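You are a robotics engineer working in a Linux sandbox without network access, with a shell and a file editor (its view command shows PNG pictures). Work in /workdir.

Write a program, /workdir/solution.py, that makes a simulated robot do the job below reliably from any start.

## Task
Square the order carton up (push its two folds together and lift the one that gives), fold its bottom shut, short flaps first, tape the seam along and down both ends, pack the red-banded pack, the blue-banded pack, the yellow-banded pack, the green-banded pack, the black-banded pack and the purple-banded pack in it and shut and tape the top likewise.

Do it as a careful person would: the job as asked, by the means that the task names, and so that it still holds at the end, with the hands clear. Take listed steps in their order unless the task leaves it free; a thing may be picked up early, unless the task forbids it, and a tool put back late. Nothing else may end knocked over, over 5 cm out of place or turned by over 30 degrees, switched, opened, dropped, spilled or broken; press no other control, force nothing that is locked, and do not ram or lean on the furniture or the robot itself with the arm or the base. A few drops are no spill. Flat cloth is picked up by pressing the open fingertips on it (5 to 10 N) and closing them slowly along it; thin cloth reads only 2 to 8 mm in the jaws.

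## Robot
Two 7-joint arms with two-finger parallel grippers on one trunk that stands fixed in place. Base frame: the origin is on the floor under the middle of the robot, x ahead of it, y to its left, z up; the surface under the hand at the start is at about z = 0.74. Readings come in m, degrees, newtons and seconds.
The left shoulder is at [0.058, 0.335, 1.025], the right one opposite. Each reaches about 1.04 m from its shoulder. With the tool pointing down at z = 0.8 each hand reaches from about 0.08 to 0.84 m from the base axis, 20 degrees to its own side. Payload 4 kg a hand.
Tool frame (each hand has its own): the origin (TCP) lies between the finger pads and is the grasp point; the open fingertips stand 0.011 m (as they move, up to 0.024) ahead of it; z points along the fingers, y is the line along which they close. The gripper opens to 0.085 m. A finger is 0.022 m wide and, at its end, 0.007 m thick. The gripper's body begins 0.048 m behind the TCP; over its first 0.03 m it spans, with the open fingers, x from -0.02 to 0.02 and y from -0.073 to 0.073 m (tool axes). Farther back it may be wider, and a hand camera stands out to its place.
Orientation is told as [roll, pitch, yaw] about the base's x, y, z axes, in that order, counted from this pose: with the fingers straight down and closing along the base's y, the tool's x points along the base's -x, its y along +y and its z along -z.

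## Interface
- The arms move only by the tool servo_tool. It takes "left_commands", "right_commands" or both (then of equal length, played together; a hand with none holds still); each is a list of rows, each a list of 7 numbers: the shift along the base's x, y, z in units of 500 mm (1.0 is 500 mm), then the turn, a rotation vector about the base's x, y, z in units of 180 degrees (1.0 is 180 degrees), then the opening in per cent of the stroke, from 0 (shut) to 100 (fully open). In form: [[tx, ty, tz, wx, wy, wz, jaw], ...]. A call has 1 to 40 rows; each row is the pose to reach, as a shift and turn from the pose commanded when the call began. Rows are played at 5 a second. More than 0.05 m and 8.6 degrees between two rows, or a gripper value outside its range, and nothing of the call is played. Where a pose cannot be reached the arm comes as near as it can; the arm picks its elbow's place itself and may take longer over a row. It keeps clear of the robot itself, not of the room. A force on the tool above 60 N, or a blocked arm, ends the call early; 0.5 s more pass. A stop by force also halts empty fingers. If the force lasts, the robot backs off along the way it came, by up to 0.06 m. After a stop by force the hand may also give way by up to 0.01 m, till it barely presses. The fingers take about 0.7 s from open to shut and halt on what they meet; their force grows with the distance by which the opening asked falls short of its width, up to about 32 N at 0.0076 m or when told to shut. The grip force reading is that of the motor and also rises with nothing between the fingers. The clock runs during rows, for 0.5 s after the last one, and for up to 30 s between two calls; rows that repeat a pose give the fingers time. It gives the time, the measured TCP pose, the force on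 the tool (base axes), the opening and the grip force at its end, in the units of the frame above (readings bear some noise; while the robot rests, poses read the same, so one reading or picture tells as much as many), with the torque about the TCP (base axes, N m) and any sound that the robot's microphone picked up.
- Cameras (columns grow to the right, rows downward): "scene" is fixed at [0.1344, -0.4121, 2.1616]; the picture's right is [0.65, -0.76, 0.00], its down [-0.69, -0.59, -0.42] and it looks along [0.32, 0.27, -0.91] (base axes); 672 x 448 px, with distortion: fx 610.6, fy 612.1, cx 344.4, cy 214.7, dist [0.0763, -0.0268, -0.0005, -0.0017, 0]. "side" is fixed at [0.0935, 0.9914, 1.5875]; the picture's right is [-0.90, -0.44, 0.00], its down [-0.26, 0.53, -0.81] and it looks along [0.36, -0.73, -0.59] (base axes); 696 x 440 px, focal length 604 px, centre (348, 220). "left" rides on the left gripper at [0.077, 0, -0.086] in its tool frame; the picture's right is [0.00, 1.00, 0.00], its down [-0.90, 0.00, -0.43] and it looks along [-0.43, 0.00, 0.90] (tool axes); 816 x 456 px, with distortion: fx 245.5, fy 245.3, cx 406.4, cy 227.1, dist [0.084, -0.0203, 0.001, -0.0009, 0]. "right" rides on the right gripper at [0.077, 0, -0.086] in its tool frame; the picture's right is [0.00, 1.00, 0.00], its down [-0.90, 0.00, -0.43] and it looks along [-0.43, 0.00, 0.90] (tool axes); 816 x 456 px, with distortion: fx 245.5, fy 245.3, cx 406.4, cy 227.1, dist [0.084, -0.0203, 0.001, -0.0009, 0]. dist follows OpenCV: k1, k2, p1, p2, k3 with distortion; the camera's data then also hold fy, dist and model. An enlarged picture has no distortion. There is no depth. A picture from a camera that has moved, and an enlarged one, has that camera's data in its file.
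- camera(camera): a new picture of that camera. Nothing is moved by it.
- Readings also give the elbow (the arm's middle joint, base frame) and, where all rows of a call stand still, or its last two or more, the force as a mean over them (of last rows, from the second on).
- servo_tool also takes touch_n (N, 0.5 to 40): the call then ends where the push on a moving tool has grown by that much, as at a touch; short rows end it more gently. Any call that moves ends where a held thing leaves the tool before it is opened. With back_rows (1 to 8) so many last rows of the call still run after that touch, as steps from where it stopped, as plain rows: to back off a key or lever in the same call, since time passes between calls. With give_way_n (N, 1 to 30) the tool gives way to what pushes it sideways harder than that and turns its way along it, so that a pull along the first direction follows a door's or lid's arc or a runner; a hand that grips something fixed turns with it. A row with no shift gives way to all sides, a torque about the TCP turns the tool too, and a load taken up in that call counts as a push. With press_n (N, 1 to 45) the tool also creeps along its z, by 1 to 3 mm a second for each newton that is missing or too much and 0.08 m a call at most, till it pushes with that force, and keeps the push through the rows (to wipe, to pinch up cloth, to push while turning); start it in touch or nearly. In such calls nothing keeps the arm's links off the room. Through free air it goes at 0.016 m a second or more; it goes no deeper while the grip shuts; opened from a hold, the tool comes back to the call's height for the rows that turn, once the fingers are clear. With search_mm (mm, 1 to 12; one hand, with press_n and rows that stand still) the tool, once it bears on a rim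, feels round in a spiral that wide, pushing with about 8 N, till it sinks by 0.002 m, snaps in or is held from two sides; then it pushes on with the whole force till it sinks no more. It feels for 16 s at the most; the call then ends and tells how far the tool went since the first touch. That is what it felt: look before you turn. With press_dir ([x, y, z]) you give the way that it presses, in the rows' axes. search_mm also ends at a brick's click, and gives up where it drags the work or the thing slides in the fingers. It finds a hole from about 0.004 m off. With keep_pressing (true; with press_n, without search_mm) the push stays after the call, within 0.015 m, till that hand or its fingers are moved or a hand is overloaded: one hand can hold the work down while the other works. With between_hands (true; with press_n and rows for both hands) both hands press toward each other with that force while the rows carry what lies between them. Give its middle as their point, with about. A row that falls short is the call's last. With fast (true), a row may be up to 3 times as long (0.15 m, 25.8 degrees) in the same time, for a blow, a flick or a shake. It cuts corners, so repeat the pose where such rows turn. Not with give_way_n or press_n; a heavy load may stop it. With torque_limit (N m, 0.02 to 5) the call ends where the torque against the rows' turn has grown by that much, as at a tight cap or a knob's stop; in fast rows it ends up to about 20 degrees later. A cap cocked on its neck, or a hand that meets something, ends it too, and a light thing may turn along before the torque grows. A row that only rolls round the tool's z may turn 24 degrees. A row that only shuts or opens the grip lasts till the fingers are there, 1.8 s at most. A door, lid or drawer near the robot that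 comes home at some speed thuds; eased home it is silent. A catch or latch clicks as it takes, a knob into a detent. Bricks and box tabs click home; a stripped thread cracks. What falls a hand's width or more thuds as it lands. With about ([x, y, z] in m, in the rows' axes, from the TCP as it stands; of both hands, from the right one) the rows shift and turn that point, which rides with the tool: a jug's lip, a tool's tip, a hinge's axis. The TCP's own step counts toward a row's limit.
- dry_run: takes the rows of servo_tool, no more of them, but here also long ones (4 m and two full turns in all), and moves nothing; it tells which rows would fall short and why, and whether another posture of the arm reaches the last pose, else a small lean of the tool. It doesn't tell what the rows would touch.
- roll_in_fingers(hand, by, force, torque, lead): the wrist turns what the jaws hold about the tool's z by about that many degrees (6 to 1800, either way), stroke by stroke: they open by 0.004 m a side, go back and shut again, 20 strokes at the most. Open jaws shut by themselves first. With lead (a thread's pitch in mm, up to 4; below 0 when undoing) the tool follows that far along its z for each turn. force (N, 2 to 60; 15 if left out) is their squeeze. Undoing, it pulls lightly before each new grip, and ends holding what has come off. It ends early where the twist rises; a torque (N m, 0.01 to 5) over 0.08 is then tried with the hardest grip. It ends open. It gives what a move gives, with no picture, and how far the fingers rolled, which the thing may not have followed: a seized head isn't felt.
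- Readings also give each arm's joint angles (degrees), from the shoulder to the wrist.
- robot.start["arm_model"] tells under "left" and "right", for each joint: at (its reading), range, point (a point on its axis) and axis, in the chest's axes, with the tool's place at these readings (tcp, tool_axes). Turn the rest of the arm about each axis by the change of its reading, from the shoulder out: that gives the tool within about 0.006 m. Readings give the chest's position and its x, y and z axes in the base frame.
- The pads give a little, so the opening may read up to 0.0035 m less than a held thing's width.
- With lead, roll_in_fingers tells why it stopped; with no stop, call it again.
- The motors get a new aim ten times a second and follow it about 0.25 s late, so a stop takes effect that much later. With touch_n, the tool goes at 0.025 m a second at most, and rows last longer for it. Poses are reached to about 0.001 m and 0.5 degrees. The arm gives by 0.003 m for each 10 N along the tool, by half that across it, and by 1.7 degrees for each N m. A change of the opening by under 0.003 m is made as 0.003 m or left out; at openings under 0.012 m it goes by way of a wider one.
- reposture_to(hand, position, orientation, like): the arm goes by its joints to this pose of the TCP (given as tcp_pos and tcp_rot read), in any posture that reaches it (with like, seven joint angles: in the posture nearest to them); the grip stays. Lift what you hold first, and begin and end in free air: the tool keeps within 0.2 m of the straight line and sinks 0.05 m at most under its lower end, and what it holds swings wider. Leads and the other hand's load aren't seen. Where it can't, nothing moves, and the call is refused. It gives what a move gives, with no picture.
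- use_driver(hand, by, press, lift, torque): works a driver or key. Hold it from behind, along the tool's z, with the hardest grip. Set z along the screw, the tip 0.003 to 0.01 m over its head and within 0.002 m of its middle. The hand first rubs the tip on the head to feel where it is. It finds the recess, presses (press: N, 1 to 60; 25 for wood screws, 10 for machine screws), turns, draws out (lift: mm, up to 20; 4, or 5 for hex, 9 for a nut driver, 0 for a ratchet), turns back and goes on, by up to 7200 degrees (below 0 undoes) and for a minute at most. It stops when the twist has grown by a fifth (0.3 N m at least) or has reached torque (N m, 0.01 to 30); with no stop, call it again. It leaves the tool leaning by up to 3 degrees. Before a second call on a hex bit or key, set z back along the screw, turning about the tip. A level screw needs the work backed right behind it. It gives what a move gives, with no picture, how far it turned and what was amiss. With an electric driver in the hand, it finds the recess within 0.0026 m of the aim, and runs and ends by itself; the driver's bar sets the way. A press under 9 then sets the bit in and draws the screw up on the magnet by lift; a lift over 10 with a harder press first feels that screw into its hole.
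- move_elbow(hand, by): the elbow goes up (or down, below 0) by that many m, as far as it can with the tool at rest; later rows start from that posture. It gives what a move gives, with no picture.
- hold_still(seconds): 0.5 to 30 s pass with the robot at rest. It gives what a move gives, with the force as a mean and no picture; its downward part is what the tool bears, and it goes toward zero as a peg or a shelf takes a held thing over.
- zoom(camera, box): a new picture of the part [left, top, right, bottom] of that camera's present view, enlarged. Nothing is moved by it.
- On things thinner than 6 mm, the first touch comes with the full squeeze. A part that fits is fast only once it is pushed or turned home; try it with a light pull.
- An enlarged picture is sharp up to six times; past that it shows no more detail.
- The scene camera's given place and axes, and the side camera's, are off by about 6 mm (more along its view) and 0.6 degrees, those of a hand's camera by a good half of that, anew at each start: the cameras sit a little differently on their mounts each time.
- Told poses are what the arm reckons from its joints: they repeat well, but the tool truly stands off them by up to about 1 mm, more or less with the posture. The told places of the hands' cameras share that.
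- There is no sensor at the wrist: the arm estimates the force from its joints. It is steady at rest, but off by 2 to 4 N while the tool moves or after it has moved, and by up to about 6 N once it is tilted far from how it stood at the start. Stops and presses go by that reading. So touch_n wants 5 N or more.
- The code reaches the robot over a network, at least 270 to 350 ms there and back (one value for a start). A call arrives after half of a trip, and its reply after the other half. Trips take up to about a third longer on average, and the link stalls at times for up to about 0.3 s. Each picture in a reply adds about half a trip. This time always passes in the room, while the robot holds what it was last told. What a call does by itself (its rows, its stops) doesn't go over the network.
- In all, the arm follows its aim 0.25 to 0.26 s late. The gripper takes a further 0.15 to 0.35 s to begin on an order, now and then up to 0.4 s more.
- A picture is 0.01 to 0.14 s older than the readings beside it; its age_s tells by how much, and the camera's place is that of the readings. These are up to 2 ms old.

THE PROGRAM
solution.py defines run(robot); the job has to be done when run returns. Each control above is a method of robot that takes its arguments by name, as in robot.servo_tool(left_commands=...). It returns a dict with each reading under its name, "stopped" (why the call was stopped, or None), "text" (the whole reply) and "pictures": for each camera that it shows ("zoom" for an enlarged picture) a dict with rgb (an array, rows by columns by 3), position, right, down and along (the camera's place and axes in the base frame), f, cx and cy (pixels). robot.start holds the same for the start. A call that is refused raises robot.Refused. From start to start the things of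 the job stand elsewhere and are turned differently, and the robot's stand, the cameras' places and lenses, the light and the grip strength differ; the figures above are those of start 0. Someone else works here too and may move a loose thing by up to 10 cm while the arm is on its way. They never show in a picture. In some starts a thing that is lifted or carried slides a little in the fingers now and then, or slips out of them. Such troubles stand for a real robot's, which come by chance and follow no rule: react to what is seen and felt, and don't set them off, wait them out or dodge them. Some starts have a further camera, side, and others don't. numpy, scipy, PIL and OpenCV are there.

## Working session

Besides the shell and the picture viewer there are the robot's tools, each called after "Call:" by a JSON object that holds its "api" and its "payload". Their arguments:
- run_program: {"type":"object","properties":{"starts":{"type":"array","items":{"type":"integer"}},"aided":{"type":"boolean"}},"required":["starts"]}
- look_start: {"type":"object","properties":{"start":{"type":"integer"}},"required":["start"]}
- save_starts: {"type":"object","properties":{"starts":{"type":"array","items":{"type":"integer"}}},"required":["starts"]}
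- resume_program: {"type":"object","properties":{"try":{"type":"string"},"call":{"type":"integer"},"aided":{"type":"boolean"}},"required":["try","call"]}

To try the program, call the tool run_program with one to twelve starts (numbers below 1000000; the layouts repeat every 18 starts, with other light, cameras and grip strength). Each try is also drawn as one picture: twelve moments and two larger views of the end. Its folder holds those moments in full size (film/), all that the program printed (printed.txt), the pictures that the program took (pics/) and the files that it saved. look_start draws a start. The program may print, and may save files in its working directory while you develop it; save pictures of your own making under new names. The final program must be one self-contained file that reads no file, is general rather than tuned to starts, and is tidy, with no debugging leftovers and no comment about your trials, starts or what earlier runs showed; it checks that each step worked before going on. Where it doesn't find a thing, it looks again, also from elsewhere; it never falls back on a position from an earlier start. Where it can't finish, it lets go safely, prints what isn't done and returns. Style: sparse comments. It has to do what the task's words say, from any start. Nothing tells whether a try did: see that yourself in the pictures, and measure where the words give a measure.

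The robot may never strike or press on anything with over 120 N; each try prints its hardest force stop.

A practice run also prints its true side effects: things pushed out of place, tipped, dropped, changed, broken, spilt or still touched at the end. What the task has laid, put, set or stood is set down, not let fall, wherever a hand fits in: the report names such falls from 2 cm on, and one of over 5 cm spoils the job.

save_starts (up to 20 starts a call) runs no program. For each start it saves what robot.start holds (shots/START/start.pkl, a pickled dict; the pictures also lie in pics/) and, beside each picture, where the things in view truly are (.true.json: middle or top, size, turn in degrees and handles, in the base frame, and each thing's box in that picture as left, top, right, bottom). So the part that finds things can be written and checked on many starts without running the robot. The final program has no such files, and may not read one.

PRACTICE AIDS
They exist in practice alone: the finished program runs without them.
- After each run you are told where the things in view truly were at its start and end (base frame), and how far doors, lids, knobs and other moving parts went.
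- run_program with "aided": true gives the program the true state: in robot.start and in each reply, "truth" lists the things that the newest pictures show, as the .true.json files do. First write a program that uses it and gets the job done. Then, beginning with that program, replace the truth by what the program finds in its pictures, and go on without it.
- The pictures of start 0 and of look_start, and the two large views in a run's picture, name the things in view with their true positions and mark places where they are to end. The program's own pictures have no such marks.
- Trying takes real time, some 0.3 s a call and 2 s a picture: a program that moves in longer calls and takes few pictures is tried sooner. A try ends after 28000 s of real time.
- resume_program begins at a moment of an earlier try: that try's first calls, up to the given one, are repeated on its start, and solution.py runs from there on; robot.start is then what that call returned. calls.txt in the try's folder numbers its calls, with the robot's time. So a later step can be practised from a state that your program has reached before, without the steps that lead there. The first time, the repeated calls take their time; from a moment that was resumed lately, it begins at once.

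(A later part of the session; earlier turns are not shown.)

```bash
cd /workdir && ls && wc -l dev/*.py && cat mkf && cat mk2
```

```text
__pycache__
dev
lg
mk
mk2
mkf
mont.py
off
off.log
pics
pr
pv
runs
shots
solution.py
start0
tr.py
    10 dev/an1.py
    40 dev/bb.py
    43 dev/bc.py
    33 dev/bp.py
    20 dev/br.py
    17 dev/bs.py
   549 dev/core.py
   390 dev/core_v1.py
   143 dev/dbg.py
    12 dev/e1.py
     9 dev/e2.py
    15 dev/e3.py
    14 dev/e4.py
    10 dev/e5.py
     6 dev/e6.py
     4 dev/ed.py
    91 dev/fake.py
  1631 dev/final_068.py
    11 dev/fit.py
    13 dev/geo.py
     3 dev/hull.py
   503 dev/job.py
   297 dev/job_v1.py
    39 dev/kin.py
   176 dev/lib0.py
    10 dev/offall.py
    20 dev/p1.py
   312 dev/see.py
    27 dev/sh.py
  1723 dev/sol_063.py
   286 dev/steps.py
   263 dev/steps_v1.py
     8 dev/t1.py
    11 dev/t2.py
    14 dev/t3.py
    28 dev/t4.py
    18 dev/t5.py
    17 dev/t6.py
    10 dev/t7.py
     0 dev/x.py
  6826 total
#!/bin/bash
cd /workdir; cat dev/core.py dev/see.py dev/steps.py dev/job.py | grep -v '^ *show(' > solution.py; python3 -m py_compile solution.py; python3 -m pyflakes solution.py 2>/dev/null; grep -n "show(" solution.py; wc solution.py
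#!/bin/bash
# mk2 [RUN STEP [STOP]] ; extra code from dev/x.py
cd /workdir; cat dev/core.py dev/see.py dev/steps.py dev/job.py dev/dbg.py dev/x.py > solution.py
if [ -n "$1" ] && [ "$1" != - ]; then echo "STATE='$(cat runs/$1/state$2.txt)'" >> solution.py; grep -h "^== $2 " runs/$1/log.txt; fi
if [ -n "$3" ]; then echo "STOP=$3" >> solution.py; fi
python3 -m py_compile solution.py
```

```bash
cd /workdir && cat dev/job.py
```

```text
def viewpoint(eye, target, camera):
    """Waypoint from which the camera has the target in the part of its picture that the fingers leave free."""
    R = pointing(target - eye, camera) @ rot(Y, 10)
    return eye - R @ EYE, R, 100


class Job:
    def __init__(self, robot):
        self.bot = Bot(robot)
        self.faults = Trouble, robot.Refused
        self.gain = {h: white_gain(robot.start["pictures"][h]) for h in SIDE}
        self.fix = {h: np.zeros(6) for h in SIDE}
        self.spot = self.leaflet = self.carton = self.carton_view = self.gun_home = self.gun_stand = None
        self.seen, self.sides = {}, [1, -1, 0] * 2
        self.retrying = self.gun_handled = False

    def view(self, hand):
        view = View(self.bot.robot.camera(camera=hand)["pictures"][hand], self.fix[hand], self.gain[hand])
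        return view if self.bot.load[hand] else view.without_fingers(self.bot.width(hand) / 0.00085)

    def look(self, hand, target, distance=0.26, cameras=(X,)):
        back = unit((self.bot.arm[hand].points[1] - target) * V(1, 1, 0))
        options = [[viewpoint(target + far * unit(Z + slope * back), target, camera)]
                   for far in (distance, distance + 0.2) for slope in (0, 0.25, 0.5, 0.9) for camera in cameras]
        self.bot.reach(hand, self.bot.easiest(hand, options))
        return self.view(hand)

    def expect(self, carton):
        self.carton, self.bot.things = carton, [thing for thing in (self.leaflet, carton) if thing]
        return carton

    def survey(self):
        """Finds the table's edges, how the hands' cameras sit, and the things on the table."""
        bot = self.bot
        views = [(h, self.view(h)) for h in SIDE]
        bot.wall = table_side(views[1][1]) + 0.035
        for h, side in SIDE.items():
            for eye, target, camera in ((V(0.52, 0.38, 1.14), V(0.6, 0.2, TABLE), Y), (V(0.62, 0.28, 1.18), V(0.7, 0.3, TABLE), X),
                                        (V(0.52, 0.14, 1.1), V(0.56, 0.18, TABLE), X - 0.5 * Y)):
                bot.reach(h, viewpoint(*(V(1, side, 1) * v for v in (eye, target, camera))))
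                views.append((h, self.view(h)))
            bot.park(h)
        self.fix = mount_errors(views)
        front, side = table_front([v for _, v in views]), table_side(views[1][1])
        bot.wall, table = side + 0.028, V(front + 0.22, side + 0.62, TABLE)
        for name in LOOSE:
            spread = 0.16 if name == "flat carton" else (0.35, 0.65)
            self.seen[name] = agreed([locate_loose(name, v, table, spread) for _, v in views])
        self.gun_home = self.seen["tape gun"]
        self.leaflet = Leaflet(*best_of(locate(v, leaflet_outline, table + 0.22 * X, (0.1, 0.2), range(-24, 25, 4))
                                        for _, v in views))
        self.expect(None)
        x = np.clip(0.585, front + 0.12, self.leaflet.place[0] - 0.19)
        self.spot = V(x, np.interp(x, (0.54, 0.585), (0.08, 0.03)), TABLE)

    def hand_for(self, place):
        """The hand on that side; the other one makes way."""
        hand = "left" if place[1] > self.spot[1] else "right"
        self.bot.park(OTHER[hand])
        return hand

    def search(self, name):
        """Looks all over the table for a thing."""
        fits = [self.seen[name]._replace(score=0)]
        targets = [V(x, y, TABLE) for x in (0.45, 0.72) for y in (-0.42, -0.2, 0.25, 0.48)]
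        for target in sorted(targets, key=lambda p: norm(p - fits[0].place)):
            with suppress(*self.faults):
                fits.append(locate_loose(name, self.look(self.hand_for(target), target, 0.42), target, 0.3))
            if fits[-1].score > 0.55:
                break
        self.seen[name] = best_of(fits)

    def find(self, name):
        """A close look at a thing where it was last seen, and else wherever it lies."""
        for _ in range(3):
            last = self.seen[name]
            axis = rot(Z, last.yaw) @ X
            target = last.place + (0.07 * axis if name == "tape gun" else 0)
            view = self.look(self.hand_for(last.place), target, 0.4 if name == "flat carton" else 0.25, (axis, X))
            fit = locate_loose(name, view, last.place, 0.2)
            if fit.score < 0.45:
                self.search(name)
                require(self.seen[name].score > 0.35, "the %s is not in sight" % name)
                continue
            self.seen[name] = fit
            if norm(fit.place - last.place) < 0.05:
                return fit
        raise Trouble("the %s cannot be made out" % name)

    def confirm(self, name, hand):
        last = self.seen[name]
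        fit = locate(self.view(hand), LOOSE[name][0], last.place, 0.01, [last.yaw])
        require(fit.score > 0.28 and same_pose(fit, last), "the %s has moved" % name)

    def find_carton(self, hand="right", shapes=()):
        """Looks at the carton, which has its known shape or one of these."""
        target = self.carton.top + (self.carton.reach * Z if self.carton.reach else 0.02 * X)
        for h, distance in ((hand, 0.26), (hand, 0.33), (OTHER[hand], 0.3)):
            self.bot.park(OTHER[h])
            self.carton_view = self.look(h, target, distance)
            fit, c = max(((c.locate(self.carton_view), c) for c in shapes or [self.carton]), key=lambda pair: pair[0].score)
            if h != hand:
                self.bot.park(h)
            if fit.score > (0.44 if c.reach else 0.53):
                return self.expect(c.moved(fit.place, fit.yaw))
        raise Trouble("the carton does not stand as it should")

    def square(self):
        if not self.carton:
            self.open_up()
        self.find_carton()

    def open_up(self):
        bot, gun = self.bot, self.seen["tape gun"]
        tube = Carton(self.spot - 0.02 * Y, 0, TABLE + 2 * HALF_WIDE + SKIN, 0, HALF_TUBE - SKIN)
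        flat = self.seen["flat carton"]
        if flat.score < 0.45 or self.retrying:
            flat = self.find("flat carton")
        for _ in range(4):
            ways = squaring(flat, tube, gun)
            for h in SIDE:
                bot.reach(h, sum(ways[h], []))
            fits = [locate_loose("flat carton", self.view(h), flat.place, 0.12) for h in SIDE]
            before, flat = flat, Fit(*(np.mean(v, 0) for v in zip(*fits))) if same_pose(*fits) else best_of(fits)
            self.seen["flat carton"] = flat
            require(flat.score > 0.45, "the flat carton is not under the hands")
            if same_pose(flat, before, 0.02):
                break
        ways, squeezes = squaring(flat, tube, gun), []
        for stage, speed in enumerate((0.1, 0.1, 0.04, 0.025)):
            bot.move(speed, hold=2, **{h: ways[h][stage] for h in SIDE})
            squeezes.append(bot.squeeze(Y))
            show(bot, 'sq')
        require(squeezes[-1] - squeezes[1] > 6, "the fingers do not hold the folds")
        bot.move(0.06, hold=2, **{h: ways[h][4] for h in SIDE})
        over, back, off, away = ways["right"][5:]
        bot.move(0.05, hold=35, right=over)
        press = bot.force("right")[2]
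        bot.move(0.05, hold=3, right=back)
        bot.move(0.015, hold=3, right=off)
        bot.move(0.15, hold=2, right=away)
        show(bot, 'press %.1f' % (press - bot.force("right")[2]), [])
        require(press - bot.force("right")[2] > 4, "the carton has not opened")
        self.expect(tube)

    def turn(self, goal, rising, half, grip, camera, slants, offset=0.0):
        """A quarter turn of the carton; rising and camera are given along its t, n and z."""
        c = self.find_carton("right", [self.carton, goal] if self.retrying else ())
        if c.top[2] == goal.top[2]:
            return
        axes = V(c.t, c.n, Z)
        quarter_turn(self.bot, c.moved(c.at(offset), c.yaw), goal, rising @ axes, half, grip, camera @ axes, slants)
        self.expect(goal)
        try:
            self.find_carton("left" if goal.reach else "right")
        except self.faults:
            self.carton = c
            raise

    def stand_up(self):
        self.turn(Carton(self.spot, 10, BOTTOM_UP), -Y, (HALF_TUBE, HALF_LONG + SKIN, HALF_WIDE + SKIN),
                  (0.03, 0.03), Z, dict.fromkeys(SIDE, (38, -30)), 0.005)

    def tip_on_end(self):
        self.turn(Carton(self.spot, 85, TABLE + 2 * HALF_LONG + SKIN, 0, strip=0.18), X, (HALF_LONG + SKIN, HALF_WIDE + SKIN, HALF_TALL),
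                  (0.04, 0.06), -X, {"left": (-38, -38), "right": (35, -35)})

    def stand_upright(self):
        self.turn(Carton(self.spot, 85, UPRIGHT), X, (HALF_TALL, HALF_WIDE + SKIN, HALF_LONG + SKIN),
                  (-0.005, 0.055), -X, {"left": (-35, -38), "right": (-15, -38)})

    def line_up(self):
        """Brings the open carton to where both arms reach it well."""
        yaw = 48 if self.carton.top[2] > UPRIGHT else np.interp(self.spot[0], (0.54, 0.585), (64, 57))
        for _ in range(3):
            c = self.find_carton("left")
            goal = c.moved(self.spot, yaw)
            if same_pose(c, goal, 0.02, 6):
                return
            slide_by_flap(self.bot, c, goal)
            self.expect(goal)
        raise Trouble("the carton does not stay in place")

    def fold(self):
        """Creases the short flaps, holds them down and creases the long ones over them."""
        bot = self.bot
        if self.retrying and not self.find_carton("left", [self.carton.folded(k) for k in (0, 2, 3, 4)]).creased:
            self.line_up()
        c = self.carton
        if c.creased == 4:
            return
        left, right = folding(c)
        bot.reach("left", sum(left, []))
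        bot.reach("right", right[0] + right[1], right[2] + right[3])
        require(self.retrying or c.rim(self.view("left"))[0] > 0.33, "the carton has moved")
        bot.move(0.08, left=left[0], right=right[0])
        show(bot, 'short')
        bot.move(0.12, left=left[1], right=right[1])
        bot.move(0.12, left=left[2][:2])
        bot.move(0.04, left=left[2][2:])
        show(bot, 'straddle')
        bot.reach("right", right[2] + right[3])
        bot.move(0.08, right=right[2])
        show(bot, 'near')
        bot.move(left=left[3])
        bot.move(0.08, left=left[4])
        show(bot, 'far')
        bot.move(0.1, left=left[5], right=right[3])
        require(self.find_carton("right", [c.folded(k) for k in (0, 2, 4)]).creased == 4, "the flaps are not creased")

    def hold_shut(self):
        """The left hand presses both long flaps down."""
        bot, c = self.bot, self.carton
        bot.elbow_out["left"] = ELBOW_OUT
        try:
            bot.reach("left", [astride(c, 0.1), astride(c, -0.012), astride(c, 0.03), beside(c, 0.03), beside(c, -0.012)])
        finally:
            bot.elbow_out["left"] = ELBOW_IN
        for _ in range(3):
            bot.move(left=astride(c, 0.1))
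            require(not bot.move(0.025, touch=30, left=astride(c, 0.015)), "the flaps do not go down")
            bot.move(0.08, hold=2, left=astride(c, -0.012))
            show(bot, 'astride')
            fit = locate(self.view("left"), lid_outline, c.at(h=SKIN), 0.05, c.yaw + np.arange(-12, 13, 4))
            require(fit.score > 0.55, "the flaps do not lie shut")
            before, c = c, self.expect(c.moved(fit.place, fit.yaw))
            if same_pose(c, before, 0.011):
                return
            self.let_up(0.1)
        raise Trouble("the carton slides away")

    def let_up(self, by):
        p, R, _ = self.bot.aim["left"]
        self.bot.move(0.12, left=[(p + 0.008 * Z, R, 100), (p + by * Z, R, 100)])

    def find_gun(self):
        """The gun belongs where it first lay, or where someone has moved it since; it is taken from its stand."""
        last, gun = self.seen["tape gun"], self.find("tape gun")
        if not (self.gun_handled or same_pose(gun, last, 0.04, 20)):
            self.gun_home = gun
        self.gun_stand = self.gun_stand or gun._replace(place=V(max(gun.place[0], 0.505), *gun.place[1:]))
        self.gun_handled = False
        return gun

    def drag_gun(self, goal):
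        bot, gun = self.bot, self.seen["tape gun"]
        way = (gun, 60, 0.12), (gun, 60, 0), (goal, 0, 0.002), (goal, 60, 0.12)
        path = bot.easiest("right", [[gun_grasp(*w, slant, camera) for w in way] for slant in (10, -10) for camera in (X, -X)])
        bot.reach("right", path)
        self.confirm("tape gun", "right")
        bot.pick("right", path[1], HANDLE_WIDTHS, [])
        self.gun_handled = True
        bot.move(0.06, 20, right=path[2])
        bot.grip("right", 60)
        bot.move(right=path[3])
        self.seen["tape gun"] = goal
        return self.find_gun()

    def take_gun(self, gun):
        bot, stand = self.bot, self.gun_stand
        bot.reach("right", [gun_grasp(gun, 60, 0.12), gun_grasp(gun, 60)] + gun_lift(gun))
        self.confirm("tape gun", "right")
        place, axes = gun_in_hand()
        bot.pick("right", gun_grasp(gun, 60), HANDLE_WIDTHS, [(*(place + axes @ middle), radius) for middle, radius in GUN_BALLS])
        bot.way_back["right"] = gun_lift(stand)[::-1] + [gun_grasp(stand, 0), gun_grasp(stand, 60, 0.12)]
        self.gun_handled, self.seen["tape gun"] = True, stand
        bot.move(0.12, right=gun_lift(gun))

    def run_tape(self):
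        bot, c = self.bot, self.carton
        sight, onto, first, second, off = tape_strokes(c, gun_in_hand())
        bot.reach("right", sight + onto + first, first[-1:] + second + off)
        bot.move(0.08, hold=3, right=sight)
        free = bot.force("right")[2]
        roller = locate_roller(self.view("left"), bot.pose("right"))
        require(roller.score > 0.35 and abs(roller.yaw) < 12, "the tape gun has shifted in the fingers")
        slide = roller.place[0] - 0.002
        sight, onto, first, second, off = tape_strokes(c, gun_in_hand(slide, roller.yaw))
        bot.move(0.1, right=onto[:2])
        bot.move(0.02, hold=2, right=onto[2])
        show(bot, 'stick')
        bot.move(0.05, 25, hold=3, right=first[:-1])
        show(bot, 'top %.1f' % (bot.force("right")[2] - free))
        lack = np.clip((TAPE_PRESS - bot.force("right")[2] + free) / 1700, -0.003, 0.005)
        sight, onto, first, second, off = tape_strokes(c, gun_in_hand(slide - lack, roller.yaw))
        bot.move(0.05, 25, hold=2, right=first[-2:])
        show(bot, 'mid %.1f' % (bot.force("right")[2] - free))
        bot.ease("right", second + off)
        self.let_up(0.04)
        bot.move(0.12, left=beside(c, 0.03))
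        bot.move(0.05, left=beside(c, -0.012))
        bot.move(0.045, 25, hold=1, right=second[:-2])
        show(bot, 'second')
        bot.move(0.03, hold=1, right=second[-2])
        bot.move(0.04, hold=1, right=second[-1])
        show(bot, 'far')
        bot.move(0.08, right=off)
        show(bot, 'off')
        bot.shift(0.1, left=0.08 * Z)

    def tape_holds(self):
        bot, c, views = self.bot, self.carton, []
        for h, side in SIDE.items():
            edge = c.at(side * HALF_LONG)
            options = [[viewpoint(edge + far * unit(side * c.t + up * Z - aside * c.n), edge, camera)] for far in (0.22, 0.3)
                       for aside in (0.3, 1) for up in (1.2, 2) for camera in (-side * c.t, side * c.t, c.n)]
            bot.reach(h, bot.easiest(h, options))
            views.append(self.view(h))
        return taped(c, views)

    def tape(self):
        if self.retrying:
            self.expect(self.find_carton("right", [self.carton.folded(), self.carton.shut()]).folded())
            if self.tape_holds():
                self.expect(self.carton.shut())
                return self.return_gun()
        bot, gun = self.bot, self.find_gun()
        taking = [gun_grasp(gun, 60, 0.12), gun_grasp(gun, 60)]
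        if gun.place[0] < 0.495 or min(bot.clearance(taking), bot.comfort("right", taking + gun_lift(gun))) < 3:
            gun = self.drag_gun(self.gun_stand)
        self.hold_shut()
        c = self.carton
        try:
            self.expect(c.shut())
            self.take_gun(gun)
            self.run_tape()
            bot.lay_back("right")
            self.gun_handled = False
            require(self.tape_holds(), "the tape does not cover the seam and both ends")
        except self.faults:
            self.expect(c)
            raise

    def fetch(self, hand, name):
        """Moves a pack that cannot be taken from above to a free place nearby."""
        bot, fit = self.bot, self.seen[name]
        axis = rot(Z, fit.yaw) @ X
        places = grid(V(self.spot[0] + 0.04, 0.33 * SIDE[hand], fit.place[2]), X, Y, (0.06, 0.1), 0.02).reshape(-1, 3)
        body = places[:, None] + V(-0.07, 0, 0.07)[:, None] * axis
        others = np.array([f.place + x * rot(Z, f.yaw)[:, 0] for k, f in self.seen.items() if k not in (name, "flat carton")
                           for x in ((-0.04, 0.05, 0.13, 0.22) if k == "tape gun" else (-0.07, 0, 0.07))])
        gaps = np.minimum(norm(body[:, :, None] - others).min(2), self.carton.distance(body)).min(1)
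        goal = places[np.argmax(np.minimum(gaps, 0.1) - 0.05 * norm(places - fit.place))]
        options = []
        for lean in (10, 20, 30, 38):
            for toward in (-X, unit((fit.place - self.carton.top) * V(1, 1, 0))):
                for camera in (axis, -axis):
                    R = leaning(toward, lean, camera)
                    grip = -0.02 * axis - (0.004 + 0.022 * abs(R[2, 1])) * R[:, 2]
                    options.append([(fit.place + grip - 0.08 * R[:, 2], R, 82), (fit.place + grip, R, 82),
                                    (fit.place + grip - 0.07 * R[:, 2], R, 0), (goal + grip + 0.06 * Z, R, 0),
                                    (goal + grip, R, 0), (goal + grip - 0.08 * R[:, 2], R, 82)])
        path = bot.easiest(hand, options)
        bot.reach(hand, path)
        self.confirm(name, hand)
        bot.pick(hand, path[1], PACK_WIDTHS, PACK_BALLS)
        bot.way_back[hand] = path[3:]
        bot.move(0.12, **{hand: path[2:4]})
        self.seen[name] = fit._replace(place=goal)
        bot.lay_back(hand)

    def bring_pack(self, slot, side):
        """Carries a pack over the carton; returns the hand, which way round it is to lie and how it looked when taken."""
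        bot, c, name = self.bot, self.carton, PACKS[slot] + " pack"
        for _ in range(3):
            fit = self.find(name)
            hand, axis = self.hand_for(fit.place), rot(Z, fit.yaw) @ X
            grasp = [pack_grasp(fit.place, axis, jaw, up=up) for jaw, up in ((82, 0.08), (82, 0), (0, 0.07), (0, 0.27))]
            grasp[-1] = bot.arm[hand].drawn_in(grasp[-1])
            if bot.clearance(grasp[:3]) > -15 and bot.comfort(hand, grasp) > 10:
                break
            self.fetch(hand, name)
        ways = {sign: sum(stowing(c, slot, side, sign), []) for sign in (-1, 1)}
        # The lower packs bear the upper ones best if they all lie the same way round.
        sign = max(ways, key=lambda s: min(bot.comfort(hand, grasp, ways[s]), 6 if slot < 3 else 25))
        bot.reach(hand, grasp, ways[sign])
        self.confirm(name, hand)
        bot.pick(hand, grasp[1], PACK_WIDTHS, PACK_BALLS)
        bot.way_back[hand] = [grasp[3], grasp[2], pack_grasp(fit.place, axis, 0), grasp[0]]
        taken = self.view(hand).within(*bot.pose(hand))
        bot.move(0.15, **{hand: grasp[2:]})
        bot.reach(hand, ways[sign])
        return hand, sign, taken

    def stow(self, slot, side):
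        bot, c = self.bot, self.carton
        hand, sign, taken = self.bring_pack(slot, side)
        view = self.view(hand)
        slide = slide_of(taken, view.within(*bot.pose(hand)))
        show(bot, 'slide %s %.2f' % (slide.place, slide.score), [])
        require(slide.score > 0.2 and norm(slide.place) < 0.015, "the pack has shifted in the fingers")
        require(c.rim(view)[1] > 0.5 / (1 + self.retrying), "the carton has moved")
        lower, release, roll, out = stowing(c, slot, side, sign, slide.place)
        bot.move(0.08, **{hand: lower[:3]})
        for aside in np.outer([0] if side else [0, 0.018, -0.018], layer_of(c, slot)[2]):
            bot.move(0.08, **{hand: shifted(lower[3], aside)})
            bot.move(0.025, touch=20, **{hand: shifted(lower[4], aside)})
            show(bot, 'down', [hand])
            if bot.pose(hand)[0][2] < lower[4][0][2] + 0.015:
                break
            bot.move(0.08, **{hand: shifted(lower[3], aside)})
        else:
            raise Trouble("the pack finds no room")
        bot.load[hand] = []
        bot.grip(hand, release[0][2])
        bot.move(0.06, **{hand: [shifted(release[1], aside)] + roll[:1]})
        if roll:
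            bot.move(0.04, **{hand: roll[1:]})
        bot.move(0.12, **{hand: out})
        return hand

    def roll_aside(self, slot, fit):
        """Rolls a pack that has come to rest in the way of the next to the wall."""
        bot, c = self.bot, self.carton
        (middle, along, across), axis = layer_of(c, slot), rot(Z, fit.yaw) @ X
        lying = (fit.place - middle - axis * ((fit.place - middle) @ along) / (axis @ along)) @ across
        if slot % 3 == 0:
            self.sides[slot:slot + 2] = (1, -1) if lying > -0.02 else (-1, 1)
        side = self.sides[slot]
        if side * lying < 0.052 or abs(axis @ across) > 0.3:
            ways = [stowing(c, slot, side, sign, lying=min(side * lying, 0.045)) for sign in (1, -1)]
            path = max((lower[:3] + roll + out for lower, _, roll, out in ways), key=partial(bot.comfort, "left"))
            bot.park("right")
            bot.reach("left", path)
            bot.move(0.08, left=path[:4])
            bot.move(0.025, touch=20, left=path[4:-1])
            show(bot, 'rolled %.3f' % lying, ['left'])
            bot.move(0.08, left=path[-1])

    def pack(self, slot):
        if self.retrying:
            self.find_carton()
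        if not (self.retrying and locate_packed(self.carton, self.carton_view, slot)):
            for earlier in range(slot - slot % 3, slot):
                fit = locate_packed(self.carton, self.carton_view, earlier)
                if fit:
                    self.roll_aside(earlier, fit)
            self.find_carton(self.stow(slot, self.sides[slot]))
            require(locate_packed(self.carton, self.carton_view, slot), "the %s pack is not in the carton" % PACKS[slot])
        del self.seen[PACKS[slot] + " pack"]

    def return_gun(self):
        if self.gun_stand and not same_pose(self.find_gun(), self.gun_home, 0.025, 12):
            require(same_pose(self.drag_gun(self.gun_home), self.gun_home, 0.03, 15), "the tape gun is not in its place")
        for h in SIDE:
            self.bot.park(h)

    def withdraw(self):
        """Raises the hands, lays back what they hold and parks them."""
        bot, c = self.bot, self.carton
        height = c.top[2] + c.reach + 0.05 if c else TABLE + 0.2
        hands = sorted(SIDE, key=lambda h: not bot.load[h])
        for h in hands:
            for again in (False, True):
                with suppress(*self.faults):
                    if again:
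                        bot.part()
                    bot.rise(h, height + max([ball[2] for ball in bot.load[h]], default=0) * 1.5)
                    break
        for h in hands:
            for _ in range(2):
                with suppress(*self.faults):
                    if bot.load[h]:
                        bot.lay_back(h)
            with suppress(*self.faults):
                if bot.load[h]:
                    p, R, _ = bot.aim[h]
                    bot.set_down(h, (V(*p[:2], TABLE), R, 0), (p, R, 100))
                bot.park(h)

    def attempt(self, step):
        for count in range(5):
            self.retrying = count
            try:
                step()
                return True
            except (*self.faults, ValueError, IndexError, cv2.error) as trouble:
                print(trouble)
                show(self.bot, trouble)
                self.withdraw()
            if any(self.bot.load.values()):
                break
        return False

    def steps(self):
        return [("look over the table", self.survey), ("square the carton", self.square), ("stand it bottom up", self.stand_up),
                ("line it up", self.line_up), ("fold the bottom", self.fold), ("tape the bottom", self.tape),
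                ("tip it on its end", self.tip_on_end), ("stand it upright", self.stand_upright), ("line it up", self.line_up),
                *(("pack the %s-banded pack" % colour, partial(self.pack, slot)) for slot, colour in enumerate(PACKS)),
                ("line it up", self.line_up), ("fold the top", self.fold), ("tape the top", self.tape),
                ("put the tape gun back", self.return_gun)]


def run(robot):
    job = Job(robot)
    steps = job.steps()
    while steps and job.attempt(steps[0][1]):
        steps.pop(0)
    if len(steps) > 1 and job.attempt(job.return_gun):
        steps.pop()
    print("Not done: " + "; ".join(name for name, _ in steps) if steps else "Done.")
```

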